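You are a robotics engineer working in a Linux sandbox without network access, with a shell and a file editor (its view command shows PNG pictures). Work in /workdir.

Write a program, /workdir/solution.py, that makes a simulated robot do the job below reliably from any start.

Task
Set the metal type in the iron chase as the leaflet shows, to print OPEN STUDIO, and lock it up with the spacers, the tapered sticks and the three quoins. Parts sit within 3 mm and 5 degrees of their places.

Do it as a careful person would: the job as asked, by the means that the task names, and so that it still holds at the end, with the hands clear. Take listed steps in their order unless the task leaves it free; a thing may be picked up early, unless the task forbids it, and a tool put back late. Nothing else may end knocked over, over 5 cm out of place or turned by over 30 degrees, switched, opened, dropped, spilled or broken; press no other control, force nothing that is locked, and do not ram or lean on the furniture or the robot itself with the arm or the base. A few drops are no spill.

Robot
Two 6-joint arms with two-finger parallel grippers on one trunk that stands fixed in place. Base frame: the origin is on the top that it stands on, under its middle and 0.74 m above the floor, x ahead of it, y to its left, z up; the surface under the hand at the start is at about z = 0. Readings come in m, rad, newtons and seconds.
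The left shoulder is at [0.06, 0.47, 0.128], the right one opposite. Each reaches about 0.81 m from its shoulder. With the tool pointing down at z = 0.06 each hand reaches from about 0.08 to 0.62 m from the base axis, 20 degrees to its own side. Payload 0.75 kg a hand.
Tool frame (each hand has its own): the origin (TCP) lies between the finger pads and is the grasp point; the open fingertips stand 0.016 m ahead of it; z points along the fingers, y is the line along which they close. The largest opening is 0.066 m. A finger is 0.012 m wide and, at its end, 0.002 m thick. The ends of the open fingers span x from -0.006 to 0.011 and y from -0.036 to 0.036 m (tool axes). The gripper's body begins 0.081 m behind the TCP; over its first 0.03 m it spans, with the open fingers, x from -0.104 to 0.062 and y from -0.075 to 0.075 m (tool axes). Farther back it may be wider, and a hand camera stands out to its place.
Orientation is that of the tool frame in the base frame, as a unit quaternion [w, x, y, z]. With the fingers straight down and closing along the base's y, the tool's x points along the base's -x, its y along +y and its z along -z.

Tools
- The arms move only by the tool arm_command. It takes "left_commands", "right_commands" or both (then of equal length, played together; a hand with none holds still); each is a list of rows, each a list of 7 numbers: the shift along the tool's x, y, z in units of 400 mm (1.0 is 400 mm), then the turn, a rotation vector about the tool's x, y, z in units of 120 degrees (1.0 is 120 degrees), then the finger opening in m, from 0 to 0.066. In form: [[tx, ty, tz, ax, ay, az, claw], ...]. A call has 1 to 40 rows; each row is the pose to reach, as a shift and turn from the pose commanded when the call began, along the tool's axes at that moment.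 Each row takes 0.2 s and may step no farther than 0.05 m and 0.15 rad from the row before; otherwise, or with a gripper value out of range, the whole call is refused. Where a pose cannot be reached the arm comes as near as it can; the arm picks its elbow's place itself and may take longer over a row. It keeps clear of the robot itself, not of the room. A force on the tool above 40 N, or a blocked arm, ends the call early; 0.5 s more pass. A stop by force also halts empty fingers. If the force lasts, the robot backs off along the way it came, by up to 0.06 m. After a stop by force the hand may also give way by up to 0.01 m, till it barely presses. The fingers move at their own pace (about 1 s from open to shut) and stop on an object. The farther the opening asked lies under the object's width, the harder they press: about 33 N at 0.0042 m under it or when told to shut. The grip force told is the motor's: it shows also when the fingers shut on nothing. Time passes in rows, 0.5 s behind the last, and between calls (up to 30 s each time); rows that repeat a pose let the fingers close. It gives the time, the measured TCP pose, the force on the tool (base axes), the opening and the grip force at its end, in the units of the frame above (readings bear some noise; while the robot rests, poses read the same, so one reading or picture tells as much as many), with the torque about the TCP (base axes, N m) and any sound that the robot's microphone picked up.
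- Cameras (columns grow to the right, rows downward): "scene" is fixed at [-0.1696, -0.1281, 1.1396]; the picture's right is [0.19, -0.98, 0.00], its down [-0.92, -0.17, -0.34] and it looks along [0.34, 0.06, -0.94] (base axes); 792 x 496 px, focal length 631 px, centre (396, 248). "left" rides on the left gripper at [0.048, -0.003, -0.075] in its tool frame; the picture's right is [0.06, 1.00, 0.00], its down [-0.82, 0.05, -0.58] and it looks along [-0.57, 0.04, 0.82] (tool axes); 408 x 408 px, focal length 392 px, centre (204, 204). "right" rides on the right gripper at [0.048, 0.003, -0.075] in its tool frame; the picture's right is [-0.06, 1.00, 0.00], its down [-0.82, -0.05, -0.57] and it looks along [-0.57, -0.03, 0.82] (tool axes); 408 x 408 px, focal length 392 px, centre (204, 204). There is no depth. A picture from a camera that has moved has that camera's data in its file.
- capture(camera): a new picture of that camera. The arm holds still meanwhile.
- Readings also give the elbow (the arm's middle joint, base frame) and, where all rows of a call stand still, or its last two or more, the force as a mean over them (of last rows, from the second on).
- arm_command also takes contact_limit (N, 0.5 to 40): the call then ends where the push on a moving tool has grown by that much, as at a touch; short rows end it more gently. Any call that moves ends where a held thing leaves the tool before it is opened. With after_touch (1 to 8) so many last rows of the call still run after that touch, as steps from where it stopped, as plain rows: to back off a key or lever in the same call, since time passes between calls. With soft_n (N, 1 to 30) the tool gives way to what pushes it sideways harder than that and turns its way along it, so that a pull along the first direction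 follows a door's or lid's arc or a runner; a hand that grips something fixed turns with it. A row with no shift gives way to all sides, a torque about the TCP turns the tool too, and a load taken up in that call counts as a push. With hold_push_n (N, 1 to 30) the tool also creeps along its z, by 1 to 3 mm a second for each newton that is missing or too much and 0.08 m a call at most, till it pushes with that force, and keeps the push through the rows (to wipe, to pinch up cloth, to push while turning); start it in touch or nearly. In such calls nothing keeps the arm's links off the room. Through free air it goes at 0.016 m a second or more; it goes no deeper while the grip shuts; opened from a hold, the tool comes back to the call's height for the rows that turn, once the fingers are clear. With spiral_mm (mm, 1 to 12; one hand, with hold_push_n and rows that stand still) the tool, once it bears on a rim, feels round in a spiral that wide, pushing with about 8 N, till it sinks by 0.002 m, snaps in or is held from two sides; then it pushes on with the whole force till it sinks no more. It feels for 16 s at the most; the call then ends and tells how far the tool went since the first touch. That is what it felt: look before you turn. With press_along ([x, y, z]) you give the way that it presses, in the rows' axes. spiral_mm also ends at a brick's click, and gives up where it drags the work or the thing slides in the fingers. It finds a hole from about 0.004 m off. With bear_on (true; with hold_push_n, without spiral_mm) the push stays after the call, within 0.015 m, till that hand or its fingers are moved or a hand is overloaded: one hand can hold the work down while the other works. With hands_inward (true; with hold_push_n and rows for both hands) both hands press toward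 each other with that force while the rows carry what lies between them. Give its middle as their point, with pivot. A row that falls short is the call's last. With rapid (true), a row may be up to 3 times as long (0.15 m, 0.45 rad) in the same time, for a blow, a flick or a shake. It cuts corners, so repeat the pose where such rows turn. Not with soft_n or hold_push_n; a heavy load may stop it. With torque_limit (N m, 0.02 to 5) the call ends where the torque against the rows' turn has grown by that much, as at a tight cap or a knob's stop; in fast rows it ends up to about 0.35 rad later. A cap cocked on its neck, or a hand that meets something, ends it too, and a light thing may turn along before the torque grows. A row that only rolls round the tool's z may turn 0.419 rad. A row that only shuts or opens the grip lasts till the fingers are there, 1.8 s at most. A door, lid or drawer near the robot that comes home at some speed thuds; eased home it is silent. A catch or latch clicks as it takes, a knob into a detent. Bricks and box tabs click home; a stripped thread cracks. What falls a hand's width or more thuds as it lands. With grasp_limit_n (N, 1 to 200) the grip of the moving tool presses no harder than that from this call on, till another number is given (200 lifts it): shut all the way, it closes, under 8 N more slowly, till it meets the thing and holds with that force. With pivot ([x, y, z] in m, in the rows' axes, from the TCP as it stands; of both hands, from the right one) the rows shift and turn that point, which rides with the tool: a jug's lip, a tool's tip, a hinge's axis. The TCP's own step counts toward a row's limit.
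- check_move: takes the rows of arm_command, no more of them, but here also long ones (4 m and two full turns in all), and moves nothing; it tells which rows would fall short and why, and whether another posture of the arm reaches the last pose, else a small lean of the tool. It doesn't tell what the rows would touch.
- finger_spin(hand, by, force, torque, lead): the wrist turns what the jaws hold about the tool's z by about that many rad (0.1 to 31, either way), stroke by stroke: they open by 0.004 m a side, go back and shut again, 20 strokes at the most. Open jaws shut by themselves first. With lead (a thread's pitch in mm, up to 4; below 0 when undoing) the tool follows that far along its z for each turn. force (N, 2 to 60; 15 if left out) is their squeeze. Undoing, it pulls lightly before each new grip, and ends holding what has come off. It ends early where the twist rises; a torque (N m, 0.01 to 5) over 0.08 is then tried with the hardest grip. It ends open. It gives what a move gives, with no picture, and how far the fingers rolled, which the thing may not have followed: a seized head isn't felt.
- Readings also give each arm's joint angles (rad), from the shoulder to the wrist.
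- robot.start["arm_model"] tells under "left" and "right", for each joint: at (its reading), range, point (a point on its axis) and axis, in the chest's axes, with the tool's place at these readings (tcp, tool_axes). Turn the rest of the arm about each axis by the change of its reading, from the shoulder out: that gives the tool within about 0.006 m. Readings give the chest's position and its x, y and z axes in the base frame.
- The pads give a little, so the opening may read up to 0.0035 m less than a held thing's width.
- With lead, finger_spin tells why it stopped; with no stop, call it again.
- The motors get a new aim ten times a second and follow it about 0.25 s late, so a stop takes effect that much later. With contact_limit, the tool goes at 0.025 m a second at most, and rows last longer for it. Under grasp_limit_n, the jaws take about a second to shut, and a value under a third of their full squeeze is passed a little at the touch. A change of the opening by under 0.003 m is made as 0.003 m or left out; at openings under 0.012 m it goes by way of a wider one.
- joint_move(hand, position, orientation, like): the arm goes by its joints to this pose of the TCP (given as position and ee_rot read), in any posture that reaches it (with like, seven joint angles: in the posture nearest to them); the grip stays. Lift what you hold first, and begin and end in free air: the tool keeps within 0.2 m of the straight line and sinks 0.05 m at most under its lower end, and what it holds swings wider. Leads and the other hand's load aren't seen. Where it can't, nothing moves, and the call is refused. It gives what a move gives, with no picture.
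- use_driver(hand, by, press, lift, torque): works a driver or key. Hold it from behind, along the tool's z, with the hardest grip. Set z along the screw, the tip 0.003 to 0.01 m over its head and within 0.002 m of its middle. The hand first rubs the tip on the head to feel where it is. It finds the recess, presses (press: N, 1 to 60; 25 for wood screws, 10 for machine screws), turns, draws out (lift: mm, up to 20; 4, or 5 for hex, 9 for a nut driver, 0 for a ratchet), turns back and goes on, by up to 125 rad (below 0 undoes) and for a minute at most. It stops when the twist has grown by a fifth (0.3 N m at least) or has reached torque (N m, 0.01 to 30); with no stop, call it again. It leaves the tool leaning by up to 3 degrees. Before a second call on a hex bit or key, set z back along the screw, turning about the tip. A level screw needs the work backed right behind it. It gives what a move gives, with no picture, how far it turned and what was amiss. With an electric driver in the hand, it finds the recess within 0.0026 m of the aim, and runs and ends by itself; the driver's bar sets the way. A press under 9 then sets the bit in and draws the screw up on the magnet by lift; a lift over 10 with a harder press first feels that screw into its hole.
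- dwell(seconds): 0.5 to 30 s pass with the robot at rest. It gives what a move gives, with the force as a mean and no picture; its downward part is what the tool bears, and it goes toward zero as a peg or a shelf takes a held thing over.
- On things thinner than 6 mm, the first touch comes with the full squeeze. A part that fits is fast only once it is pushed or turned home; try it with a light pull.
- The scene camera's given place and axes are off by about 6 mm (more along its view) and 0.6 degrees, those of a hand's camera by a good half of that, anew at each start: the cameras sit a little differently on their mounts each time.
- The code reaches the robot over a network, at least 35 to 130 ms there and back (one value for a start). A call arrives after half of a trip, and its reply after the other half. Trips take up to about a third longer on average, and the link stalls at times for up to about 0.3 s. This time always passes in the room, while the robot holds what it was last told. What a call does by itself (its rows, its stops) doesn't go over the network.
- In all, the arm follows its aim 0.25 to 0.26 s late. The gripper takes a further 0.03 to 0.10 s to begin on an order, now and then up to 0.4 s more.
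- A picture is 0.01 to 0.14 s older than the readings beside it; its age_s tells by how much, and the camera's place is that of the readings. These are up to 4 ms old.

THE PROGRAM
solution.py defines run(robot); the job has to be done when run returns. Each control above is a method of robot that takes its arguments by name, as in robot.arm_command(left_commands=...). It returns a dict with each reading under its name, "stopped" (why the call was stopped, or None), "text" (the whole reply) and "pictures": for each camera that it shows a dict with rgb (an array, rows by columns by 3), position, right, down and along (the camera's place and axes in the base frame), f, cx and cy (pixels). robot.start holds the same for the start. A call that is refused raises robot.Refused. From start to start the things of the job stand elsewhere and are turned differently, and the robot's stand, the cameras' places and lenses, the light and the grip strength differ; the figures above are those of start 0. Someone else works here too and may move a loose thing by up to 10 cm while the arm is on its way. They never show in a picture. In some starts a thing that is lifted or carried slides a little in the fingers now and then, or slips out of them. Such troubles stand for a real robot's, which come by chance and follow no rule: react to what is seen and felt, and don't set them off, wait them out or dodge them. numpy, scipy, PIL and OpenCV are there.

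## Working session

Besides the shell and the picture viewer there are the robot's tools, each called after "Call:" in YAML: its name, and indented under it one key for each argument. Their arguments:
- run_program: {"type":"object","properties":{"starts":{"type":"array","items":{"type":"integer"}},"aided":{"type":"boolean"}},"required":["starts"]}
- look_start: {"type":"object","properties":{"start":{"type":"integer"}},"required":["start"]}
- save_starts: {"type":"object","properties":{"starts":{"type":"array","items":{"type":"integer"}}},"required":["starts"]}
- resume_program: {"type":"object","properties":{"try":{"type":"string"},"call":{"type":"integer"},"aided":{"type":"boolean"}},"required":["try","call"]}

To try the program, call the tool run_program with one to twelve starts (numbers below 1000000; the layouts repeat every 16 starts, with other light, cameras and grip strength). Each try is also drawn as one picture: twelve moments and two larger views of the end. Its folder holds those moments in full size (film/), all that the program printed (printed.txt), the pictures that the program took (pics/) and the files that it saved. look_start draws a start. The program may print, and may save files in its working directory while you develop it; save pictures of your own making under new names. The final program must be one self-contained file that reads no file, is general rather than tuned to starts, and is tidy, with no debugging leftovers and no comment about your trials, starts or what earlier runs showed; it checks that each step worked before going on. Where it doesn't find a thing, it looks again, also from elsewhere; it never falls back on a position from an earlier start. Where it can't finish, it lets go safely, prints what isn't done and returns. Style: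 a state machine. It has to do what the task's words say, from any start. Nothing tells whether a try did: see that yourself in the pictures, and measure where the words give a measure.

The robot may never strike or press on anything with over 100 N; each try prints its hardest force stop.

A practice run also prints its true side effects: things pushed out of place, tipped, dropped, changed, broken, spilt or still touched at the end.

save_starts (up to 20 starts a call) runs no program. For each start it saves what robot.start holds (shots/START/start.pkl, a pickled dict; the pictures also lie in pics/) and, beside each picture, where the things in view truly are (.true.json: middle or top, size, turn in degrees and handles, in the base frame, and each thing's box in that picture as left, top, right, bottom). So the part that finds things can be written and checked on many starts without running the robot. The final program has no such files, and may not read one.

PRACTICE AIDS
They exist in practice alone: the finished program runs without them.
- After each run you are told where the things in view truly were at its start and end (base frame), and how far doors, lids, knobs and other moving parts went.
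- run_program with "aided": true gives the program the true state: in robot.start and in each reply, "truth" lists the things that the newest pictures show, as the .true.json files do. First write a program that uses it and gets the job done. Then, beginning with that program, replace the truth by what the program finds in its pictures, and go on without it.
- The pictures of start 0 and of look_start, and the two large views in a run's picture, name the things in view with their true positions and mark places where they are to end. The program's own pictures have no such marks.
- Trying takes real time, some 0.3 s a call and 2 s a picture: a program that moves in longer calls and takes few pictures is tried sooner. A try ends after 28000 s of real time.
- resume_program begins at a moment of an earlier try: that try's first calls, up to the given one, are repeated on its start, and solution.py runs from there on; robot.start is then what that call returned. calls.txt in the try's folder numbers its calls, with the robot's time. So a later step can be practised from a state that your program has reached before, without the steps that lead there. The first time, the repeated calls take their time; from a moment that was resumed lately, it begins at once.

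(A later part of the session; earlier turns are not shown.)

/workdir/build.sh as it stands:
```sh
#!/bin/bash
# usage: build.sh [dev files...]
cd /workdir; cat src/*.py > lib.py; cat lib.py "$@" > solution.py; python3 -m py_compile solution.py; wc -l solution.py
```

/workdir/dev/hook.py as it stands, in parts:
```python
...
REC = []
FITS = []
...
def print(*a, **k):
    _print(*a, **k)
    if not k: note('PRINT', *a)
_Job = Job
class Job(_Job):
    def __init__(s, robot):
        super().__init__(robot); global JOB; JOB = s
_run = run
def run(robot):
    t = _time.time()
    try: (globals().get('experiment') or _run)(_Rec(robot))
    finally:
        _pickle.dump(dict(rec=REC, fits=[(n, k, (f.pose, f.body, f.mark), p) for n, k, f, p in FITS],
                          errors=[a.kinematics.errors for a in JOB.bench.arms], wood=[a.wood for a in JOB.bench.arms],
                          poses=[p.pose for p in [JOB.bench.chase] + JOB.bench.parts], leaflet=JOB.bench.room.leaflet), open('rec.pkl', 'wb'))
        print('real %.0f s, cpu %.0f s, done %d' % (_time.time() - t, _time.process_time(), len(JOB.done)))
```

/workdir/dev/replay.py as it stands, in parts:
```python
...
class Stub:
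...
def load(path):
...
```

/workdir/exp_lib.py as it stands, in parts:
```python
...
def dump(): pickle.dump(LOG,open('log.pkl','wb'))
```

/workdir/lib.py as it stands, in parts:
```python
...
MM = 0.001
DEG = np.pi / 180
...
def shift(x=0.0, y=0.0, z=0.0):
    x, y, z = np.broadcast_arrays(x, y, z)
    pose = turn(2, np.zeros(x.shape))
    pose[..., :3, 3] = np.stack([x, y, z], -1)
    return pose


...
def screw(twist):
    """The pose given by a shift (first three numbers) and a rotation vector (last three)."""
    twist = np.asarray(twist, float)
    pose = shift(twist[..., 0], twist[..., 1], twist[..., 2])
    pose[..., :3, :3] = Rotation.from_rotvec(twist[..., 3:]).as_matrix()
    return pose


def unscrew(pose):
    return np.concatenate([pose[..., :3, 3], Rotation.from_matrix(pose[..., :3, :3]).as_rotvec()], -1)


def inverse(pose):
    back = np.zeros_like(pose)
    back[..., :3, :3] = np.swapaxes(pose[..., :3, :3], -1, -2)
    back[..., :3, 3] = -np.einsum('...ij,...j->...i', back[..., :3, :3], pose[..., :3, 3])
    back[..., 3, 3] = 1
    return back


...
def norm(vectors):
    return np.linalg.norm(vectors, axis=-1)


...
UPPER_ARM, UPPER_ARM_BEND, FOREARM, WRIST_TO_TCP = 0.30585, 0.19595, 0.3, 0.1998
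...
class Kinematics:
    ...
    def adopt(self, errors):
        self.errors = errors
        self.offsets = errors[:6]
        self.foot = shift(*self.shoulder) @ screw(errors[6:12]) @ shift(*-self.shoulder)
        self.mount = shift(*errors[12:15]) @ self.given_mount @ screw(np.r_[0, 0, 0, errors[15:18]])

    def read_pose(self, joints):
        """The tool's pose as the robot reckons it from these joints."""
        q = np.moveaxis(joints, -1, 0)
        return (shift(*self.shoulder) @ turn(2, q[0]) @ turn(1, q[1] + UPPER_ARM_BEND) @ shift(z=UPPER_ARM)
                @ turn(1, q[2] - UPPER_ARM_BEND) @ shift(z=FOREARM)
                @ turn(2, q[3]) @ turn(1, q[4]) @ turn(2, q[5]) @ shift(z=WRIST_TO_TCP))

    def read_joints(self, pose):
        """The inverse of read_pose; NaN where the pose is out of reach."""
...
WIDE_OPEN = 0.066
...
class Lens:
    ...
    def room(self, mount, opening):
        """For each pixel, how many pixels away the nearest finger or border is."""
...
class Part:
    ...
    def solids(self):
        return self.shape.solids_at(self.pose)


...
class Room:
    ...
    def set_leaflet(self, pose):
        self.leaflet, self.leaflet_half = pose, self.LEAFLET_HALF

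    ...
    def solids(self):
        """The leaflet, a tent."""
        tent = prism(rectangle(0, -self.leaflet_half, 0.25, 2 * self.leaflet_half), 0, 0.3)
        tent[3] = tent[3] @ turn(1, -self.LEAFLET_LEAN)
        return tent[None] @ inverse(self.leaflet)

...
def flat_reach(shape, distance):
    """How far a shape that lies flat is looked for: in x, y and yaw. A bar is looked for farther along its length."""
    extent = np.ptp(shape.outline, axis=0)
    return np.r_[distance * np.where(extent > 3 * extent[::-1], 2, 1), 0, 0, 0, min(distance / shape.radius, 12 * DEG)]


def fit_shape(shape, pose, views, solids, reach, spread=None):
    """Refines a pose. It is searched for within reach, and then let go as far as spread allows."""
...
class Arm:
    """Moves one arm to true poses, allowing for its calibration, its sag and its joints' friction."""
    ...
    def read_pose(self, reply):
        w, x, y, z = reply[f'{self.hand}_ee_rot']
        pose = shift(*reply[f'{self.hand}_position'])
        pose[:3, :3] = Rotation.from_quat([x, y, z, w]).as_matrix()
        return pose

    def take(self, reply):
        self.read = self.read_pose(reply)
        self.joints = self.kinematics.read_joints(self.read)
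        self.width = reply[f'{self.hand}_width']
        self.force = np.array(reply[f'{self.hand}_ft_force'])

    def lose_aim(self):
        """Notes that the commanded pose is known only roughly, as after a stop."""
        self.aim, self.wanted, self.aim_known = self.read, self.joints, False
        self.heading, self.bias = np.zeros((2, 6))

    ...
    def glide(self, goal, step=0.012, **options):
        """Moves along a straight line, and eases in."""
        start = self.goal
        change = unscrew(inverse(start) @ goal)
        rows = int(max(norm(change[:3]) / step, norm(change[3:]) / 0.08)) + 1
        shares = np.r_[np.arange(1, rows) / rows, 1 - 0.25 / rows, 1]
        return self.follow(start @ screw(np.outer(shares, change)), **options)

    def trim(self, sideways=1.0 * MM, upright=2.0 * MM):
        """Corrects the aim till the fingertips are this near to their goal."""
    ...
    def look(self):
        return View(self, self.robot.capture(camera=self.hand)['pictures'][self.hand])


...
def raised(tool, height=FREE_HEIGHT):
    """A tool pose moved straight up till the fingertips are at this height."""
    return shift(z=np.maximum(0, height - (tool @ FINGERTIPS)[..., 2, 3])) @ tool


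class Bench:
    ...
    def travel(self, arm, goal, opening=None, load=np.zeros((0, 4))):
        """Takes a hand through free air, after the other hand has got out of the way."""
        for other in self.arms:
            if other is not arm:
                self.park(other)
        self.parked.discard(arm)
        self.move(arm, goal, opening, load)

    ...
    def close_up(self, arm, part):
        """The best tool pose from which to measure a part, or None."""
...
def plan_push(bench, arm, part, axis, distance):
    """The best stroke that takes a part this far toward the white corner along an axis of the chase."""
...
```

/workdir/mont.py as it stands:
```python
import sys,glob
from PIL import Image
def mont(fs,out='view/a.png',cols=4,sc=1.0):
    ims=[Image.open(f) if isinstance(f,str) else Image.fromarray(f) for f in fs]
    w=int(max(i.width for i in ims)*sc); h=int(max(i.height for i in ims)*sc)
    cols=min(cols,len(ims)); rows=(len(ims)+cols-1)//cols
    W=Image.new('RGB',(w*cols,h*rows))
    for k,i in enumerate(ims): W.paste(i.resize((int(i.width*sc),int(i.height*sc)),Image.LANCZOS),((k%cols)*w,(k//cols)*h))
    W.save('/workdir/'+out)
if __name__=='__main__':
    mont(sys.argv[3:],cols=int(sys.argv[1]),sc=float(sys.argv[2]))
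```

```bash
cd /workdir && cut -c1-150 runs/009_start0/log.txt | tail -n +91 | grep -v " chase b\| behind \| down \| over " | sed 's/ block//' | cut -c1-110; ls runs/009_start0/pics | tail -5
```

```text
283 N b0.94 m0.72 d[-0.2  1.4  0. ][ 0.  -0.   0.7] sd0.11 0.9872
283 offset mean[-0.2  0.7] max[-0.1  0.7]
283 plan E left cost0.6 w42 lean0 
285 E b0.84 m0.84 d[-0.   0.2  0. ][ 0.  -0.   0.1] sd0.08 0.9937
288 grip l miss[-0.4 -0.2 -0.3] F[-2.1  0.4  6.7] w41.6 0.042
292 held b0.34 m0.70 d[-0.2 -0.1  0.8][1.5 0.2 0.3] sd0.38
295 slid l miss[-1.   0.3 -0.7] F[  6.3 -12.   -2.2] w41.6
299 E b0.90 m0.82 d[-1.7  0.6  0. ][-0.  -0.  -0.8] sd0.10 0.9986
299 offset mean[8.3 0.6] max[8.4 0.8]
299 push 0 0.00976 left cost0.1 lean5 face[14.2 -0.   1.4] way[14.2 -1.4]
302 pushed l miss[ 3.   1.6 -0.2] F[-5.4  9.6  1. ] w0.0
306 E b0.99 m0.91 d[0.9 0.8 0. ][-0.  -0.   0.2] sd0.11 0.9889
306 offset mean[0.9 1.4] max[1.1 1.5]
306 push 1 0.002851 left cost0.6 lean0 face[ 7.4  0.  -0. ] way[0.7 7.3]
313 pushed l miss[1.7 1.5 0.3] F[  8.7 -19.1  -2. ] w0.0
317 E b0.64 m0.87 d[ 0.4 -0.5  0. ][-0.   0.  -0.7] sd0.12 0.9983
317 offset mean[ 1.3 -0.5] max[ 1.6 -0. ]
317 push 0 0.003818 left cost0.1 lean5 face[ 8.3 -0.   0.8] way[ 8.3 -0.8]
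321 pushed l miss[2.7 1.2 0.5] F[-4.9 11.5  0.5] w0.0
325 E b0.96 m0.84 d[-0.1  0.   0. ][ 0.  -0.   1.2] sd0.10 0.9901
325 offset mean[-0.1 -0.5] max[-0.1 -0.4]
325 plan P left cost0.7 w42 lean0 
327 P b0.87 m0.44 d[ 0.6 -0.1  0. ][-0.  -0.  -0.2] sd0.10 0.9785
330 grip l miss[-0.   0.5  0.1] F[-0.4 -1.2  6.2] w41.6 0.042
335 held b0.52 m0.51 d[0.2 0.4 3.4][-3.1 -0.4 -0.1] sd0.69
339 slid l miss[ 1.   1.1 -3.1] F[ 2.5 -6.2  9.9] w41.6
343 P b0.76 m0.65 d[ 0.3 -0.8  0. ][-0.   0.   0.4] sd0.12 0.9916
343 offset mean[11.3  1.2] max[11.4  1.3]
343 push 0 0.01282 left cost0.1 lean5 face[17.2 -0.   1.7] way[17.2 -1.7]
348 pushed l miss[3.6 2.2 0.2] F[-5.3 12.7  0.5] w0.0
352 P b0.70 m0.62 d[1.7 0.1 0. ][ 0.  -0.   0.5] sd0.14 0.9914
352 offset mean[1.7 1.3] max[1.9 1.6]
352 push 0 0.004198 left cost0.1 lean5 face[ 8.7 -0.   0.8] way[ 8.7 -0.9]
356 pushed l miss[2.9 0.  0.7] F[-5.8 12.5  1. ] w0.0
360 P b0.73 m0.57 d[-0.2  0.1  0. ][-0.  -0.  -1.2] sd0.13 0.9911
360 offset mean[-0.2  1.4] max[-0.1  1.5]
360 push 1 0.002896 left cost1.0 lean15 face[7.4 0.4 0. ] way[0.7 7.4]
364 pushed l miss[ 2.   2.  -0.4] F[  6.9 -18.3  -2. ] w0.0
368 P b0.85 m0.68 d[0.2 0.1 0. ][ 0.  -0.   0.4] sd0.13 0.9905
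368 offset mean[0.  0.1] max[0.1 0.1]
368 plan O left cost1.0 w42 lean10 
371 O b0.83 m0.73 d[-0.2 -0.6  0. ][-0.  -0.  -0.3] sd0.11 0.9928
374 grip l miss[-0.1 -0.6 -0.3] F[ 0.1 -1.5 10.7] w41.6 0.042
378 held b0.65 m0.61 d[0.2 0.1 1.4][-0.7 -0.4  0.2] sd0.41
383 slid l miss[ 0.   0.7 -1.5] F[  7.6 -16.7  -4.5] w41.6
387 O b0.82 m0.73 d[1.3 1.6 0. ][-0.   0.  -0.6] sd0.14 0.991
387 offset mean[12.3  1.6] max[12.4  1.8]
387 push 0 0.0138 left cost0.1 lean5 face[18.2 -0.   1.8] way[18.2 -1.7]
396 pushed l miss[ 2.6  1.7 -0.9] F[-6.  14.3  0.1] w0.0
400 O b0.99 m0.80 d[-0.2  0.2  0. ][-0.  -0.   0.9] sd0.14 0.9909
400 offset mean[-0.2  1.8] max[-0.2  1.9]
400 push 1 0.003319 right cost0.2 lean5 face[7.8 0.  0.7] way[0.8 7.8]
407 pushed r miss[-1.1  1.7 -0. ] F[-4.2 -8.4  1. ] w0.0
411 O b0.74 m0.86 d[0.9 0.4 0. ][ 0.  -0.  -0.2] sd0.12 0.9791
411 offset mean[0.6 0.4] max[0.7 0.4]
411 plan star left cost1.7 w42 lean10 
415 star b0.85 m0.91 d[-0.   0.1  0. ][-0.  -0.  -0.1] sd0.09 0.9143
418 grip l miss[-1.1  0.5  0.2] F[-1.   0.9  5.1] w41.4 0.042
421 held b0.87 m0.91 d[ 0.3 -0.1 -0.2][ 0.1  0.1 -0.1] sd0.52
428 slid l miss[-2.6  0.  -3.2] F[-0.2  0.  -0.4] w41.4
432 star b0.99 m0.86 d[-2.4  2.8  0. ][ 0.   0.  -0.2] sd0.13 0.9907
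432 offset mean[7.6 7.8] max[7.6 7.9]
432 push 1 0.00935 right cost0.2 lean14 face[13.4 -0.   3.4] way[ 1.4 13.8]
440 pushed r miss[-2.8  5.5  3.5] F[ -6.2 -12.4   0.5] w0.0
444 star b0.84 m0.88 d[-0.4  0.1  0. ][ 0. -0. -0.] sd0.12 0.9827
444 offset mean[7.2 0.1] max[7.2 0.2]
444 push 0 0.008685 right cost0.1 lean5 face[13.1 -0.   1.3] way[13.1 -1.3]
452 pushed r miss[ 1.9 -2.2  0.3] F[-4.5 -7.8  0. ] w0.0
456 star b0.79 m0.88 d[1.4 0.1 0. ][ 0.  -0.   0.2] sd0.12 0.9985
456 offset mean[1.4 0.2] max[1.4 0.2]
456 push 0 0.003884 right cost0.1 lean5 face[ 8.3 -0.   0.8] way[ 8.3 -0.9]
461 pushed r miss[ 3.3 -1.7 -0.7] F[-4.3 -6.9  1.1] w0.0
465 star b0.78 m0.88 d[ 0.4 -0.   0. ][ 0.  -0.  -0.2] sd0.12 0.999
465 offset mean[0.4 0.2] max[0.5 0.3]
465 plan thin strip right cost0.9 w8 lean0 
467 thin strip b0.62 mnan d[ 0.2 -0.3 -0. ][ 0.  -0.  -0.4] sd0.66 0.5995
470 grip r miss[ 0.4  0.8 -0.1] F[0.1 0.3 5.5] w7.3 0.008
474 held b0.80 mnan d[ 0.1 -0.3 -0.7][-0.4 -0.3 -0.8] sd3.43
479 slid r miss[ 1.1 -0.6  1. ] F[-3.7 -9.6 -1.6] w7.3
483 thin strip b0.81 mnan d[ 0.5 -1.1  0. ][-0. -0.  0.] sd0.23 0.4404
483 offset mean[11.5 -1.1] max[11.5 -1.1]
483 push 0 0.013 right cost0.2 lean14 face[17.   0.   4.2] way[17.4 -1.7]
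486 pushed r miss[ 2.5 -1.1  0.4] F[-3.7 -9.   0.9] w0.0
490 thin strip b0.98 mnan d[-0.1  1.7 -0. ][0.  0.  0.2] sd0.32 0.6592
490 offset mean[-0.1  0.7] max[0.1 0.7]
490 plan O left cost0.7 w29 lean0 
494 O b0.84 m0.63 d[-0.5  0.1  0. ][-0.   0.   0.2] sd0.10 0.9946
497 grip l miss[-0.2  0.4 -0.5] F[-0.1  0.8  5.5] w28.6 0.029
500 held b0.47 m0.74 d[ 0.1 -0.2  1.2][-0.3  1.7 -0. ] sd0.34
503 slid l miss[ 4.3  1.  -1.2] F[-4.7  5.3  6. ] w28.6
507 O b0.99 m0.77 d[ 3.8 -0.1  0. ][-0.   0.  -0.6] sd0.15 0.9773
507 offset mean[ 3.8 10.9] max[ 3.9 11.1]
507 push 1 0.01236 left cost0.2 lean5 face[16.8 -0.   1.6] way[ 1.7 16.8]
510 pushed l miss[ 1.5  2.2 -0.4] F[  5.  -14.2  -1.9] w0.0
514 O b0.99 m0.77 d[-1.3 -0.2  0. ][ 0.  -0.  -0.4] sd0.13 0.9871
514 offset mean[ 2.5 -0.2] max[2.8 0.2]
514 push 0 0.003999 left cost0.1 lean5 face[ 8.5 -0.   0.8] way[ 8.5 -0.8]
517 pushed l miss[ 3.4  0.8 -0.2] F[-4.2  9.   1.4] w0.0
521 O b0.99 m0.73 d[1.6 0.7 0. ][ 0.  -0.   0.4] sd0.14 0.9895
521 offset mean[1.6 0.5] max[1.7 0.8]
521 push 0 0.004079 left cost0.1 lean5 face[8.5 0.  0.8] way[ 8.5 -0.9]
525 pushed l miss[3.3 0.9 1.2] F[-4.8  9.7  1.3] w0.0
529 O b0.99 m0.77 d[0.1 0.9 0. ][ 0.  -0.   0.5] sd0.13 0.9914
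529 offset mean[0.1 1.5] max[0.2 1.5]
529 push 1 0.003971 left cost0.2 lean5 face[8.4 0.  0.8] way[0.8 8.4]
534 pushed l miss[ 0.8  3.1 -1.3] F[  5.6 -15.3  -2.7] w0.0
538 O b0.98 m0.80 d[ 0.2 -0.2  0. ][0.  0.  0.1] sd0.13 0.9877
538 offset mean[ 0.4 -0.2] max[ 0.4 -0.2]
538 plan I right cost0.9 w15 lean0 
543 I b0.91 m0.97 d[-0.3  0.3  0. ][-0.   0.  -0.1] sd0.11 0.9929
546 grip r miss[0.1 0.3 0.3] F[-0.2 -0.4  5.1] w14.3 0.015
549 held b0.76 m0.87 d[0.3 0.1 0.6][ 0.   0.5 -0.5] sd0.44
552 slid r miss[0.8 0.4 0.1] F[ -5.4 -11.   -0.3] w14.3
556 I b0.98 m0.98 d[ 0.4 -0.1  0. ][-0.  -0.   0.6] sd0.12 0.9652
556 offset mean[ 0.4 11.9] max[ 0.4 12.1]
556 push 1 0.01337 right cost0.6 lean23 face[-16.5   0.    7. ] way[ 1.8 17.8]
563 pushed r miss[1.3 2.5 3.3] F[ -3.5 -11.5   0.8] w0.0
568 I b0.77 m0.96 d[ 0.3 -0.3  0. ][-0.   0.  -0.6] sd0.13 0.9762
568 offset mean[ 0.7 -0.3] max[ 0.7 -0.2]
568 plan D left cost0.7 w42 lean0 
572 D b0.88 m0.82 d[-0.1  0.3  0. ][ 0.   0.  -0.3] sd0.09 0.9972
575 grip l miss[0.  0.4 0.1] F[-0.4 -1.   4.9] w41.6 0.042
579 held b0.59 m0.55 d[-0.3  0.1  1.2][1.3 1.  0.1] sd0.44
582 slid l miss[ 4.6  0.8 -1.5] F[-3.5  4.7  8. ] w41.6
586 D b0.91 m0.78 d[3.6 1.9 0. ][-0.  -0.  -0.6] sd0.11 0.9969
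586 offset mean[13.6  2.9] max[13.7  3.1]
586 push 0 0.01506 left cost0.1 lean5 face[19.5 -0.   1.9] way[19.5 -1.9]
589 pushed l miss[ 3.2  0.9 -1. ] F[-4.2  9.4  0.4] w0.0
593 D b0.99 m0.85 d[1.5 0.6 0. ][-0.  -0.   0.3] sd0.13 0.9884
593 offset mean[1.5 3.5] max[1.6 3.6]
593 push 1 0.004968 left cost0.2 lean5 face[9.4 0.  0.9] way[0.9 9.4]
598 pushed l miss[ 0.7  1.7 -1.8] F[  5.6 -17.2  -1.6] w0.0
602 D b0.98 m0.77 d[0.3 0.5 0. ][ 0.  -0.   0.1] sd0.13 0.9752
602 offset mean[1.8 0.5] max[1.8 0.6]
602 push 0 0.004293 left cost0.1 lean5 face[8.8 0.  0.8] way[ 8.8 -0.9]
605 pushed l miss[3.5 0.4 0.1] F[-4.  10.1  0.3] w0.0
609 D b0.99 m0.82 d[1.1 0.1 0. ][ 0.  -0.   0.3] sd0.13 0.9868
609 offset mean[1.1 0.6] max[1.1 0.7]
609 plan U left cost0.7 w42 lean0 
613 U b0.83 m0.63 d[-0.3  0.1  0. ][ 0.   0.  -0.1] sd0.10 0.996
616 grip l miss[-0.4 -0.4  0.2] F[ 1.7 -1.4  6.3] w41.6 0.042
620 held b0.45 m0.69 d[-0.3 -0.2  1.1][1.  0.9 0.4] sd0.31
627 slid l miss[-0.1  1.3 -1.2] F[  4.6 -13.8  -4.2] w41.6
631 U b0.95 m0.65 d[-0.1  1.4  0. ][-0.  -0.  -0.3] sd0.12 0.9971
631 offset mean[9.9 1.4] max[10.   1.5]
631 push 0 0.01142 left cost0.1 lean5 face[15.8 -0.   1.5] way[15.8 -1.6]
634 pushed l miss[ 3.9  1.4 -0.4] F[-3.8 11.3  0.8] w0.0
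638 U b0.87 m0.64 d[2.2 0.5 0. ][-0.  -0.  -0.2] sd0.12 0.9841
638 offset mean[2.2 1.9] max[2.3 2. ]
638 push 0 0.00471 left cost0.1 lean5 face[ 9.2 -0.   0.9] way[ 9.2 -0.9]
641 pushed l miss[4.1 0.7 0.6] F[-5.2 10.2  0.9] w0.0
645 U b0.99 m0.64 d[1.3 0.  0. ][-0.  -0.   0.2] sd0.13 0.9871
645 offset mean[1.3 1.9] max[1.4 2. ]
645 push 1 0.003394 left cost0.4 lean0 face[ 7.9  0.  -0. ] way[0.8 7.9]
648 pushed l miss[ 3.1  1.2 -0.6] F[  7.1 -18.1  -2.8] w0.0
652 U b0.67 m0.65 d[0.  0.1 0. ][ 0.  -0.   0.1] sd0.12 0.9966
652 offset mean[1.4 0.1] max[1.4 0.1]
652 plan T left cost0.8 w42 lean0 
655 T b0.82 m0.56 d[-0.2 -0.3  0. ][ 0.   0.  -0.2] sd0.10 0.996
658 grip l miss[-0.2 -0.5 -0. ] F[-2.6  3.7  8.9] w41.6 0.042
662 held b0.65 m0.72 d[-0.1  0.3 -0.4][1.  0.9 0.2] sd0.41
668 slid l miss[ 0.9  0.5 -0. ] F[  5.2 -18.   -3.7] w41.6
672 T b0.92 m0.55 d[0.6 0.7 0. ][ 0.  -0.   0.2] sd0.12 0.9996
672 offset mean[10.6  0.7] max[10.7  0.8]
672 push 0 0.01214 left cost0.1 lean5 face[16.6  0.   1.6] way[16.6 -1.7]
675 pushed l miss[ 3.7  0.9 -0.3] F[-4.6  9.8 -0.3] w0.0
679 T b0.98 m0.56 d[1.7 0.3 0. ][ 0.  -0.  -0.5] sd0.13 0.9967
679 offset mean[1.7 1. ] max[1.7 1.1]
679 push 0 0.004165 left cost0.1 lean5 face[8.6 0.  0.8] way[ 8.6 -0.9]
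683 pushed l miss[3.8 0.2 0.2] F[-4.  10.4 -0.3] w0.0
687 T b0.98 m0.56 d[0.7 0.1 0. ][ 0.  -0.  -0.3] sd0.12 0.9966
687 offset mean[0.7 1.1] max[0.8 1.3]
687 push 1 0.002586 left cost1.1 lean15 face[7.1 0.3 0. ] way[0.7 7.1]
694 pushed l miss[ 0.3  1.4 -0.5] F[  4.9 -21.1  -2.1] w0.0
698 T b0.77 m0.56 d[-0.1 -0.2  0. ][ 0.  -0.   0.5] sd0.15 0.9964
698 offset mean[ 0.6 -0.2] max[ 0.6 -0.2]
698 plan S left cost0.9 w42 lean10 
700 S b0.78 m0.73 d[-0.6  0.4  0. ][0.  0.  0.1] sd0.09 0.9802
703 grip l miss[-0.3 -0.4  0. ] F[ 1.8 -4.3  3.3] w41.6 0.042
707 held b0.31 m0.76 d[ 0.1 -0.3  1.1][ 3.  -0.6 -0.9] sd0.51
714 slid l miss[ 0.6  1.2 -1.4] F[  5.8 -18.7  -2.7] w41.6
718 S b0.98 m0.82 d[0.7 0.8 0. ][0. 0. 1.] sd0.11 0.9945
718 offset mean[10.7  0.8] max[10.9  1.1]
718 push 0 0.01223 left cost0.2 lean5 face[16.6  0.   1.6] way[16.6 -1.7]
722 pushed l miss[ 3.9  1.4 -0.8] F[-5.2 15.3 -0.2] w0.0
726 S b0.99 m0.83 d[1.6 1.9 0. ][-0.   0.  -1.2] sd0.12 0.9942
726 offset mean[1.5 2.7] max[1.6 2.7]
726 push 1 0.004177 right cost0.3 lean14 face[8.4 0.  2.1] way[0.9 8.6]
731 pushed r miss[-1.2  2.6  1.3] F[-3.6 -7.6  0.9] w0.0
735 S b0.71 m0.88 d[ 0.6 -0.   0. ][ 0.  -0.  -0.6] sd0.11 0.9785
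735 offset mean[ 2.2 -0. ] max[2.3 0.3]
735 push 0 0.004672 right cost0.1 lean5 face[ 9.1 -0.   0.9] way[ 9.1 -0.9]
740 pushed r miss[ 2.8 -0.9  0.1] F[-3.7 -7.7  0.8] w0.0
744 S b0.73 m0.88 d[0.4 0.2 0. ][ 0.  -0.   0.4] sd0.11 0.9856
744 offset mean[0.4 0.1] max[0.5 0.3]
744 plan short stick right cost1.6 w19 lean0 
747 short stick b0.75 mnan d[ 0.5  0.  -0. ][-0.  -0.  -0.2] sd0.28 0.9733
750 grip r miss[-0.1  1.   0.1] F[-1.5 -1.9  5.3] w18.9 0.01876
753 held b0.93 mnan d[-1.6  0.2  1.5][ 0.1 -3.5  0.2] sd1.98
753 PRINT real 445 s, cpu 67 s, done 15
800_right.png
803_right.json
803_right.png
809_right.json
809_right.png
```

View /workdir/view/plan.png

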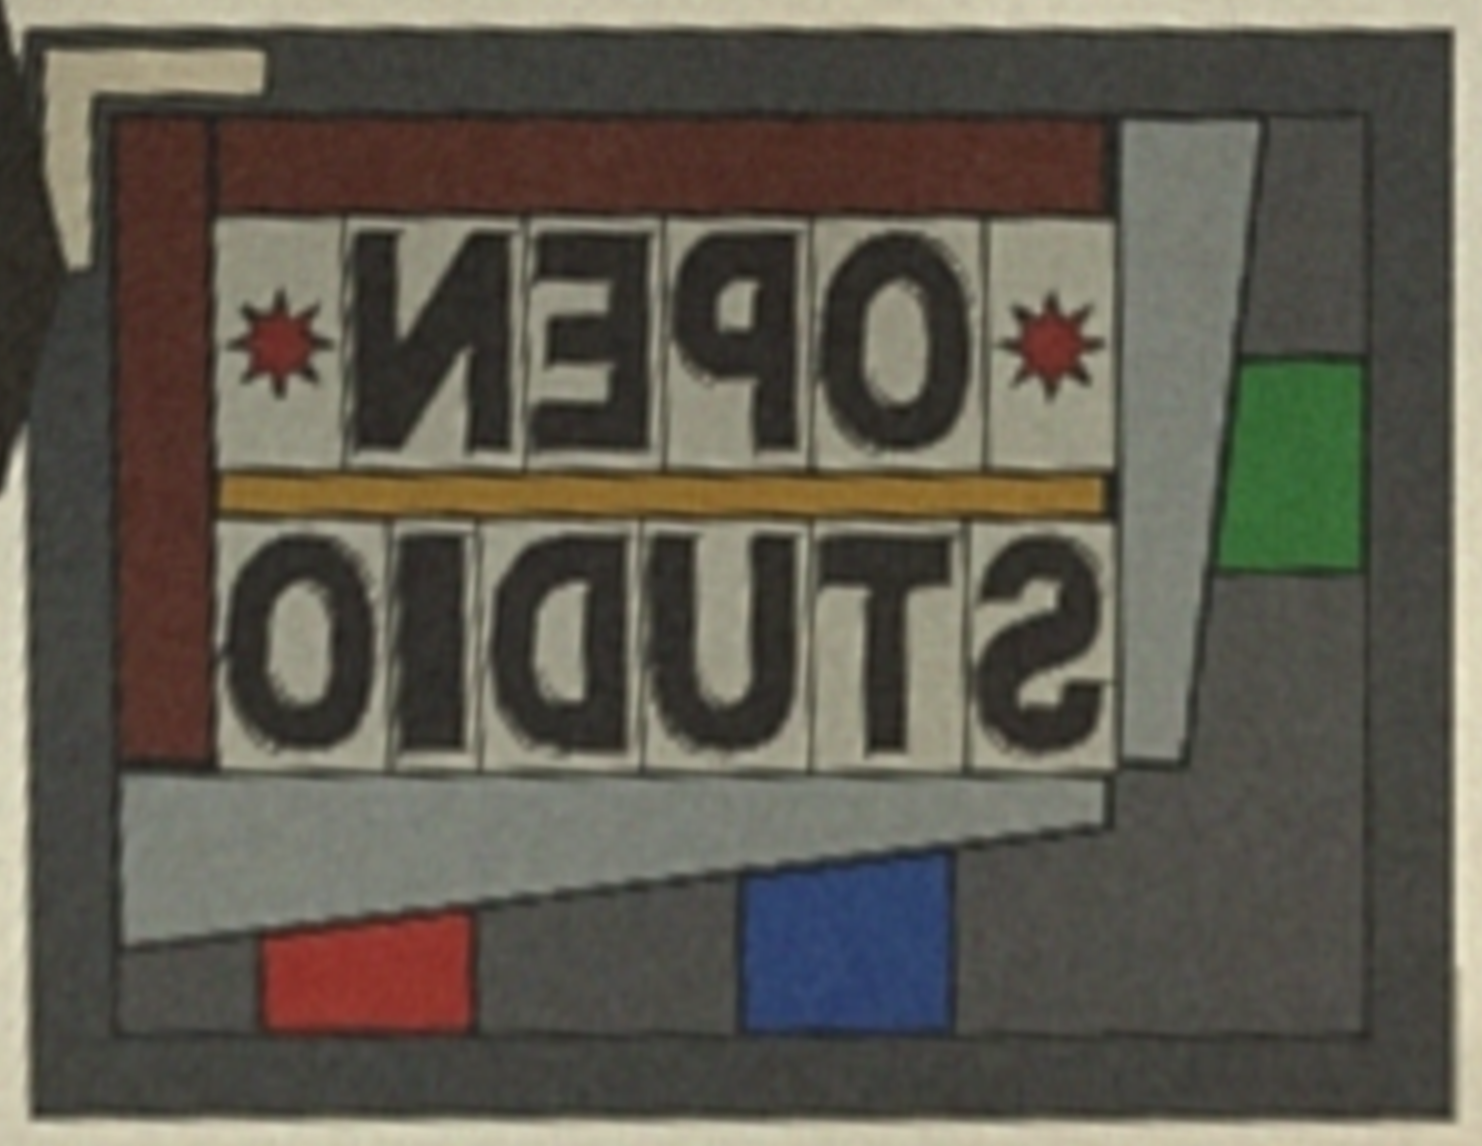

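```bash
cd /workdir && cat dev/meas.py; cat runs/009_start0/calls.txt | tail -12; python3 -c "
import json
d=json.load(open('shots/0/pics/000_scene.true.json')) if __import__('os').path.exists('shots/0/pics/000_scene.true.json') else None
print(str(d)[:1500])"; ls shots/0 shots/0/pics; grep -l -i "quoin\|forme\|stick" shots/*/pics/*.true.json | head
```

```text
"""Offline measuring of shapes by edge fits."""
import sys; sys.path.insert(0,'/workdir/dev')
from replay import *
from mont import mont
from scipy.optimize import least_squares
def smooth(v):
    if not hasattr(v,'smooth'): v.smooth=cv2.GaussianBlur(v.rgb.astype(np.float32),(0,0),0.7)
    return v.smooth
def pieces(a,b,n):
    t=np.linspace(0,1,n+1)[:,None]; p=a+(b-a)*t; return np.stack([p[:-1],p[1:]],1)
def prism_edges(P,z0,z1,cuts=None):
    out=[]
    for k in range(len(P)):
        a,b=P[k],P[(k+1)%len(P)]; n=cuts[k] if cuts else 4
        for z in (z0,z1): out.append(pieces(np.r_[a,z],np.r_[b,z],n))
        out.append(pieces(np.r_[a,z0],np.r_[a,z1],2))
    return np.concatenate(out)
def planes(P,z0,z1,pose):
    d=np.roll(P,-1,0)-P; n=np.c_[d[:,1],-d[:,0]]/norm(d)[:,None]
    if ((P-P.mean(0))*n).sum()<0: n=-n
    N=np.r_[np.c_[n,np.zeros(len(P))],[[0,0,1],[0,0,-1]]]; D=np.r_[(n*P).sum(1),z1,-z0]
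    N=N@pose[:3,:3].T; return N,D+N@pose[:3,3]
def hidden(pts,eye,solids):
    h=np.zeros(len(pts),bool)
    for N,D in solids:
        gap=D-2e-4-pts@N.T; rate=(eye-pts)@N.T; t=gap/np.where(np.abs(rate)<1e-9,1e-9,rate)
        h|=np.where(rate<0,t,0).max(1).clip(0)<np.where(rate>=0,t,1).min(1)
    return h
def observe(v,ends,reach,vis,project=None):
    project=project or v.pixels
    px=project(ends); d=px[:,1]-px[:,0]; L=norm(d); n=np.c_[d[:,1],-d[:,0]]/np.maximum(L,1e-6)[:,None]
    o=span(reach+1,0.25); t=np.array([.15,.38,.62,.85])
    S=sample(smooth(v),px[:,None,None,0]+d[:,None,None]*t[:,None,None]+n[:,None,None]*o[:,None]).mean(1)
    g=norm(S[:,4:]-S[:,:-4]); o=o[2:-2]; k=g.argmax(1); s=g.max(1)/(S.mean((1,2))+10)
    ok=vis&(L>2)&(k>1)&(k<len(o)-2)&(s>0.04)
    return ok,px.mean(1)+n*o[k][:,None],n
def fit(model,p,views,reaches=(6,4,3,2,2,1.5),prior=None,dist=0.4):
    p=np.array(p,float); p0=p.copy()
    for reach in reaches:
        ends,solids=model(p); obs=[]
        for v in views:
            mid=ends.mean(1); vis=(sample(v.room,v.pixels(ends)).min(1)>reach+10)&~hidden(mid,v.eye,solids)&(norm(mid-v.eye)<dist)
            if vis.sum()<5: continue
            ok,px,n=observe(v,ends,reach,vis); obs.append((v,ok,px[ok],n[ok]))
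        def res(q):
            mid=model(q)[0].mean(1)
            r=np.concatenate([((v.pixels(mid[ok])-px)*n).sum(1) for v,ok,px,n in obs])
            return np.r_[r,(q-p0)/(prior if prior is not None else 30)]
        r=least_squares(res,p,loss='cauchy',f_scale=reach/3); p=r.x
    return p,np.median(np.abs(r.fun)),[o[0] for o in obs]
742 1183.6 s arm_command
743 1185.2 s arm_command
744 1185.2 s capture
745 1191.8 s arm_command
746 1194.2 s arm_command
747 1194.2 s capture
748 1195.4 s arm_command
749 1197.3 s arm_command
750 1198.4 s arm_command
751 1200.0 s arm_command
752 1202.0 s arm_command
753 1202.1 s capture
{'time_s': 0.0, 'things': [{'name': 'iron chase', 'centre': [0.266, -0.03, 0.012], 'size': [0.237, 0.181, 0.024], 'yaw': -96.0, 'tilt': 0, 'foot_top_z': [0.0, 0.024], 'box': [314, 172, 459, 293]}, {'name': 'short spacer bar', 'centre': [0.331, -0.285, 0.008], 'size': [0.017, 0.108, 0.016], 'yaw': -46.0, 'tilt': 0, 'foot_top_z': [0.0, 0.016], 'box': [502, 199, 544, 249]}, {'name': 'long spacer bar', 'centre': [0.112, 0.076, 0.008], 'size': [0.149, 0.017, 0.016], 'yaw': 69.0, 'tilt': 0, 'foot_top_z': [0.0, 0.016], 'box': [280, 274, 353, 323]}, {'name': 'star block', 'centre': [0.383, 0.244, 0.012], 'size': [0.022, 0.042, 0.023], 'yaw': -139.0, 'tilt': 0, 'foot_top_z': [0.0, 0.023], 'box': [252, 145, 277, 166]}, {'name': 'letter n block', 'centre': [0.3, 0.299, 0.012], 'size': [0.03, 0.042, 0.023], 'yaw': -86.0, 'tilt': 0, 'foot_top_z': [0.0, 0.023], 'box': [216, 176, 238, 200]}, {'name': 'letter e block', 'centre': [0.277, 0.377, 0.012], 'size': [0.023, 0.042, 0.023], 'yaw': -88.0, 'tilt': 0, 'foot_top_z': [0.0, 0.023], 'box': [176, 179, 195, 204]}, {'name': 'letter p block', 'centre': [0.278, 0.139, 0.012], 'size': [0.024, 0.042, 0.023], 'yaw': 16.0, 'tilt':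 0, 'foot_top_z': [0.0, 0.023], 'box': [292, 203, 315, 220]}, {'name': 'letter o block', 'centre': [0.451, 0.355, 0.012], 'size': [0.029, 0.042, 0.023], 'yaw': 67.0, 'tilt': 0, 'foot_top_z': [0.0, 0.023], 'box': [208, 108, 234, 131]}, {'name': 'star block', 'centre': [0.18, 0.356, 0.012], 'size': [0.022, 0.042, 0.023], 'yaw
shots/0:
pics
start.pkl

shots/0/pics:
000_left.json
000_left.png
000_left.true.json
000_right.json
000_right.png
000_right.true.json
000_scene.json
000_scene.png
000_scene.true.json
shots/1/pics/000_left.true.json
shots/1/pics/000_right.true.json
shots/1/pics/000_scene.true.json
shots/12/pics/000_left.true.json
shots/12/pics/000_right.true.json
shots/12/pics/000_scene.true.json
```

```bash
cd /workdir && python3 - <<'EOF'
import json,glob,collections
s=collections.defaultdict(set)
for f in glob.glob('shots/*/pics/*.true.json')+glob.glob('runs/*/pics/*.true.json'):
    for t in json.load(open(f))['things']: s[t['name']].add(tuple(t['size']))
for k,v in s.items(): print(k,v)
EOF
python3 - <<'EOF'
import pickle
d=pickle.load(open('/workdir/runs/009_start0/rec.pkl','rb'))
print(d['rec'][750][2]['text']); print(d['rec'][750][2].keys())
EOF
```

```text
iron chase {(0.237, 0.181, 0.024)}
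short spacer bar {(0.017, 0.108, 0.016)}
long spacer bar {(0.149, 0.017, 0.016)}
star block {(0.022, 0.042, 0.023)}
letter n block {(0.03, 0.042, 0.023)}
letter e block {(0.023, 0.042, 0.023)}
letter p block {(0.024, 0.042, 0.023)}
letter o block {(0.029, 0.042, 0.023)}
letter i block {(0.015, 0.042, 0.023)}
letter d block {(0.027, 0.042, 0.023)}
letter u block {(0.028, 0.042, 0.023)}
letter t block {(0.026, 0.042, 0.023)}
letter s block {(0.025, 0.042, 0.023)}
thin spacer strip {(0.149, 0.008, 0.016)}
long tapered stick {(0.166, 0.03, 0.016)}
clock: 1198.4
left_position: [0.3371, 0.4476, 0.2004]
left_ee_rot: [0.001, 0.014, 1.0, 0.001]
left_ft_force: [0.9, -0.9, 0.4]
left_mean force: [1.24, -0.21, 0.34]
left_wrist_torque: [0.0, 0.08, -0.02]
left_width: 0.0657
left_gripper_force: 0.1
left_joint angles: [0.082, -0.262, 0.0, 1.944, -0.002, 1.459, 0.052]
left_elbow: [0.0399, 0.4719, 0.4329]
right_position: [0.1945, -0.2703, 0.0197]
right_ee_rot: [0.001, -0.144, 0.989, -0.028]
right_ft_force: [-1.5, -1.9, 5.3]
right_mean force: [-0.79, -1.18, 3.95]
right_wrist_torque: [0.04, -0.04, -0.02]
right_width: 0.0189
right_gripper_force: 32.8
right_joint angles: [1.009, -0.075, 0.0, 2.433, -0.051, 0.826, 0.754]
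right_elbow: [0.0798, -0.439, 0.4319]
right joints allow a turn about the tool's z of: [2.269, -3.665]
chest position: [-0.0001, 0.0001, 0.1279]
chest axes: [[1.0, 0.0, 0.0], [0.0, 1.0, 0.0], [0.0, 0.0, 1.0]]
dict_keys(['stopped', 'text', 'clock', 'left_position', 'left_ee_rot', 'left_ft_force', 'left_mean force', 'left_wrist_torque', 'left_width', 'left_gripper_force', 'left_joint angles', 'left_elbow', 'right_position', 'right_ee_rot', 'right_ft_force', 'right_mean force', 'right_wrist_torque', 'right_width', 'right_gripper_force', 'right_joint angles', 'right_elbow', "right joints allow a turn about the tool's z of", 'chest position', 'chest axes', 'pictures'])
```

```bash
cd /workdir && cat > dev/stiff.py <<'EOF'
import sys; sys.path.insert(0,'/workdir/dev'); sys.path.insert(0,'/workdir')
from replay import *
d=pickle.load(open(sys.argv[1]+'/rec.pkl','rb')); rec=d['rec']
r=Stub(); r.start=rec[0][2]
arms={h:Arm(r,h) for h in ('left','right')}
rows={h:[] for h in arms}
for n,(name,kw,rep) in enumerate(rec[1:],1):
    if name=='joint_move':
        a=arms[kw['hand']]; w,x,y,z=kw['orientation']; a.aim=shift(*kw['position']); a.aim[:3,:3]=Rotation.from_quat([x,y,z,w]).as_matrix(); a.take(rep)
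    if name=='arm_command':
        h='left' if 'left_commands' in kw else 'right'; a=arms[h]; c=np.array(kw[h+'_commands'][-1]); a.aim=a.aim@screw(np.r_[c[:3]*.4,c[3:6]*120*DEG]); a.take(rep)
        q=a.joints; P=a.kinematics.read_pose(q); J=np.array([np.r_[(a.kinematics.read_pose(q+e*1e-6)-P)[:3,3],Rotation.from_matrix((a.kinematics.read_pose(q+e*1e-6)@inverse(P))[:3,:3]).as_rotvec()]/1e-6 for e in np.eye(6)])
        tau=J@np.r_[rep[h+'_ft_force'],rep[h+'_wrist_torque']]
        e=a.kinematics.read_joints(a.aim)-q
        rows[h].append(np.r_[n,e,tau,np.sin(q[1]+UPPER_ARM_BEND),np.sin(q[1]+q[2]),np.sin(q[1]+q[2]+q[4])])
for h in rows:
    R=np.array(rows[h])
    for j in range(6):
        A=np.c_[R[:,7+j],R[:,13:16],np.ones(len(R))]; c=np.linalg.lstsq(A,R[:,1+j],rcond=None)[0]
        print(h,j,'kp %.1f'%(-1/c[0]),(c[1:]*1e3).round(1),'res %.2f'%((A@c-R[:,1+j]).std()*1e3),'sd e %.1f'%(R[:,1+j].std()*1e3), 'tau pct',np.percentile(np.abs(R[:,7+j]),[25,50,75,95]).round(2))
EOF
python3 dev/stiff.py runs/009_start0
```

```text
left 0 kp 341.3 [ 0.5  1.4  2.2 -0.8] res 3.33 sd e 3.5 tau pct [0.11 0.21 0.38 0.78]
left 1 kp 352.3 [ -6.6 -45.7 -11.2  27.8] res 13.68 sd e 15.5 tau pct [0.39 1.04 1.91 2.97]
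left 2 kp 388.5 [ -0.3 -21.7   0.6  13.5] res 5.52 sd e 8.8 tau pct [1.1  2.17 3.38 4.15]
left 3 kp 248.7 [ 0.1  1.9 -0.5 -2.1] res 2.87 sd e 2.9 tau pct [0.05 0.1  0.16 0.29]
left 4 kp -1175.1 [ -1.8  25.3  -8.  -23.5] res 4.81 sd e 5.2 tau pct [0.39 1.33 2.45 3.39]
left 5 kp 27.1 [-0.8  9.2 -4.4 -8.9] res 4.22 sd e 4.4 tau pct [0.01 0.02 0.03 0.05]
right 0 kp 2953.3 [-1.7 -3.1 -0.1  4.7] res 2.93 sd e 3.0 tau pct [0.1  0.2  0.34 0.77]
right 1 kp 224.8 [ -3.7 -12.3 -13.   -1.2] res 11.81 sd e 13.3 tau pct [0.34 0.78 1.51 2.26]
right 2 kp 339.6 [  0.3 -17.9  -8.2   9.3] res 3.97 sd e 7.8 tau pct [1.04 2.08 2.73 3.57]
right 3 kp 183.0 [-0.5  3.7  0.5 -3.2] res 3.50 sd e 3.6 tau pct [0.05 0.1  0.17 0.32]
right 4 kp -1287.9 [ -1.6  17.1  -2.8 -16. ] res 4.47 sd e 4.8 tau pct [0.37 1.29 1.84 2.68]
right 5 kp -65.3 [-3.6  1.7  0.9  1.3] res 4.57 sd e 4.7 tau pct [0.01 0.02 0.04 0.06]
```

```bash
cd /workdir && cat >> dev/stiff.py <<'EOF'
R=np.array(rows['left'])
np.set_printoptions(precision=2)
for r_ in R:
    if 224<=r_[0]<=237 or 631<r_[0]<650: print(int(r_[0]),(r_[1:7]*1e3).round(1),r_[7:13].round(2))
print(np.percentile(R[:,2]*1e3,[1,5,25,50,75,95,99]))
EOF
python3 dev/stiff.py runs/009_start0 | tail -32
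```

```text
right 4 kp -1287.9 [ -1.6  17.1  -2.8 -16. ] res 4.47 sd e 4.8 tau pct [0.37 1.29 1.84 2.68]
right 5 kp -65.3 [-3.6  1.7  0.9  1.3] res 4.57 sd e 4.7 tau pct [0.01 0.02 0.04 0.06]
224 [ -1.5 -10.7  -8.1   1.4  -2.3   5.4] [ 0.2   1.22  3.34  0.11  1.94 -0.04]
225 [ -4.1 -33.6  -0.7   2.5  -1.5   3.7] [-0.36 -0.1  -2.78 -0.1  -1.95 -0.03]
226 [ -0.1 -37.9   7.5  -0.6 -10.4   1. ] [ 0.08  0.2  -3.37  0.22 -2.37  0.01]
227 [ 0.  -2.9 -2.1  1.2 -0.7 -3.9] [-0.18 -0.92 -0.74 -0.05  0.02  0.  ]
228 [  9.6 -10.2  -7.7  -5.   -4.9   7.9] [-0.19  0.19  2.65 -0.17  1.69 -0.01]
229 [ -4.1 -31.1  -4.   -2.    1.6   0.4] [ 0.33 -0.54 -3.58  0.35 -2.2   0.05]
230 [ -2.6 -31.  -21.3  -4.6  10.3   4.7] [ 0.22  2.42  1.23  0.06 -0.28 -0.01]
231 [ -2.4 -33.3 -13.    3.9   3.9  -4.1] [-0.02  1.98  1.34 -0.38 -0.06 -0.04]
233 [ 2.8 -6.5 -5.2 -4.   2.7 -1.9] [-0.34 -1.81 -1.38 -0.04 -0.17  0.02]
234 [ 3.2 -4.3 -6.6 -3.   1.9 -1.5] [ 0.27 -1.74 -1.39  0.16 -0.22 -0.01]
235 [  6.  -41.4   5.6  -0.4  -8.1   4.3] [-0.67 -0.96 -4.39 -0.05 -3.21 -0.  ]
236 [ -1.9  -8.2 -13.9  -2.    2.5  -4.5] [-0.17  1.34  3.49 -0.24  2.24 -0.02]
237 [ -1.3 -37.7 -16.6   0.7   4.1   4.5] [-0.24  2.51  0.95 -0.11 -0.6  -0.01]
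632 [ -3.  -33.1  -5.7   2.3   0.5   1.1] [-0.29 -0.15 -3.52 -0.09 -2.65 -0.08]
633 [-2.5 -4.2 -1.   4.5 -3.6 -8.8] [-0.2  -1.34 -0.99 -0.11 -0.05 -0.05]
634 [ 10.9  -6.8 -12.2  -1.1  -0.6   1.9] [-0.06  0.65  3.19 -0.13  2.22 -0.01]
635 [ -4.6 -38.9   4.5   1.8  -8.5  -8.1] [-0.4  -0.6  -3.84  0.12 -2.78  0.05]
636 [ -1.7 -35.6 -14.5  -1.4   2.   -0.4] [-0.18  2.02  0.57 -0.09 -0.62 -0.01]
637 [ -2.8  -8.9 -12.1   3.9  -2.4  -5.2] [ 1.55  1.18  3.27 -0.07  2.22 -0.02]
639 [ 2.3 -7.3  1.3  0.7 -3.5  1.6] [ 0.11 -1.99 -1.56  0.06 -0.25 -0.01]
640 [  2.5  -4.1  -0.2   4.6  -5.  -11.3] [-0.06 -1.72 -1.51  0.   -0.3   0.  ]
641 [ 10.4  -7.4 -14.6  -0.6  -0.1   2.6] [-0.95  0.44  2.86 -0.39  1.97  0.01]
642 [ -3.3 -36.7  -0.9   1.9  -1.5  -5.1] [-0.09 -0.39 -3.73  0.23 -2.68  0.05]
643 [  0.3 -36.3 -16.4   0.5   3.9  -1.2] [-0.06  2.13  0.98 -0.04 -0.35  0.01]
644 [ -4.   -9.1 -10.3   6.4  -2.3  -5.1] [ 0.15 -0.09  0.88 -0.11  0.93 -0.  ]
646 [  3.4 -37.   -5.   -2.    1.5  -4.6] [-0.15  0.33 -1.94 -0.01 -2.27  0.01]
647 [ 1.9 -4.3 -4.3  1.6 -1.9 -4. ] [-0.12 -2.06 -1.49 -0.07 -0.29 -0.06]
648 [  7.4 -40.1   2.9  -0.2  -6.5   6.9] [ 0.3  -0.18 -3.97  0.14 -3.63 -0.03]
649 [ -0.7  -7.2 -15.6   0.6   0.6  -2.7] [0.36 1.47 3.79 0.19 2.86 0.02]
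[-50.02 -44.54 -36.22 -14.93  -6.6   -1.71   0.36]
```

```bash
cd /workdir && python3 - <<'EOF'
p='dev/hook.py'; s=open(p).read()
s=s.replace('''_Job = Job
class Job(_Job):
    def __init__(s, robot):
        super().__init__(robot); global JOB; JOB = s
''','''_Job = Job
SNAPS = {}
class Job(_Job):
    def __init__(s, robot):
        super().__init__(robot); global JOB; JOB = s
    def choose(s):
        b = s.bench
        SNAPS[len(REC) - 1] = dict(poses=[p.pose for p in [b.chase] + b.parts], done=[b.parts.index(p) for p in s.done])
        return super().choose()
def restore(robot, path, call):
    """A job as it stood at a call of an earlier try (for resume_program)."""
    d = _pickle.load(open(f'/workdir/runs/{path}/rec.pkl', 'rb'))
    robot.start = d['rec'][0][2]; REC[:] = d['rec'][:call + 1]; FITS.clear()
    job = Job(robot); b = job.bench; snap = d['snaps'][call]
    last = [r for _, _, r in REC if isinstance(r, dict) and 'left_position' in r][-1]
    for a, e, w in zip(b.arms, d['errors'], d['wood']):
        a.kinematics.adopt(e); a.wood = w; a.take(last); a.lose_aim()
    for p, pose in zip([b.chase] + b.parts, snap['poses']): p.pose = pose
    job.done = [b.parts[k] for k in snap['done']]; b.room.set_leaflet(d['leaflet'])
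    return job
''').replace("leaflet=JOB.bench.room.leaflet)","leaflet=JOB.bench.room.leaflet, snaps=SNAPS)")
open(p,'w').write(s)
import pickle,sys
sys.path.insert(0,'/workdir')
d=pickle.load(open('runs/009_start0/rec.pkl','rb'))
poses=list(d['poses']); poses[16]=[f for f in d['fits'] if f[1]=='short stick'][-1][2][0]
d['snaps']={744:dict(poses=poses,done=list(range(15)))}
pickle.dump(d,open('runs/009_start0/rec.pkl','wb'))
EOF
cat > dev/e5.py <<'EOF'

def experiment(robot):
    job = restore(robot, '009_start0', 744); b = job.bench; arm = b.arms[1]; part = b.parts[14]
    c0 = b.chase.pose
    def see():
        b.travel(arm, b.close_up(arm, b.parts[12]), WIDE_OPEN); v = arm.look()
        f = fit_shape(b.chase.shape, b.chase.pose, [v], b.solids(b.chase), flat_reach(b.chase.shape, 10 * MM))
        for p in b.parts[:15]: p.pose = f.pose @ inverse(b.chase.pose) @ p.pose
        b.chase.pose = f.pose
        e = unscrew(inverse(c0) @ f.pose); print('chase', e[:2] / MM, round(e[5] / DEG, 2), round(f.body, 2))
    see()
    for over in (5, 9, 14, 20):
        for axis in (0, 1):
            p = plan_push(b, arm, part, axis, 0.0)
            way = (p.end - p.start)[:3, 3] / norm((p.end - p.start)[:3, 3])
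            b.travel(arm, raised(p.start, 0.04), 0); arm.trim(); arm.glide(p.start)
            st = arm.glide(shift(*way * over * MM) @ p.end, step=4 * MM)
            print(axis, over, 'lag', round(arm.miss @ way / MM, 1), arm.miss / MM, arm.force, st)
            arm.glide(p.start); arm.glide(raised(arm.goal)); see()
EOF
./build.sh dev/hook.py dev/e5.py
```

```text
1774 solution.py
```

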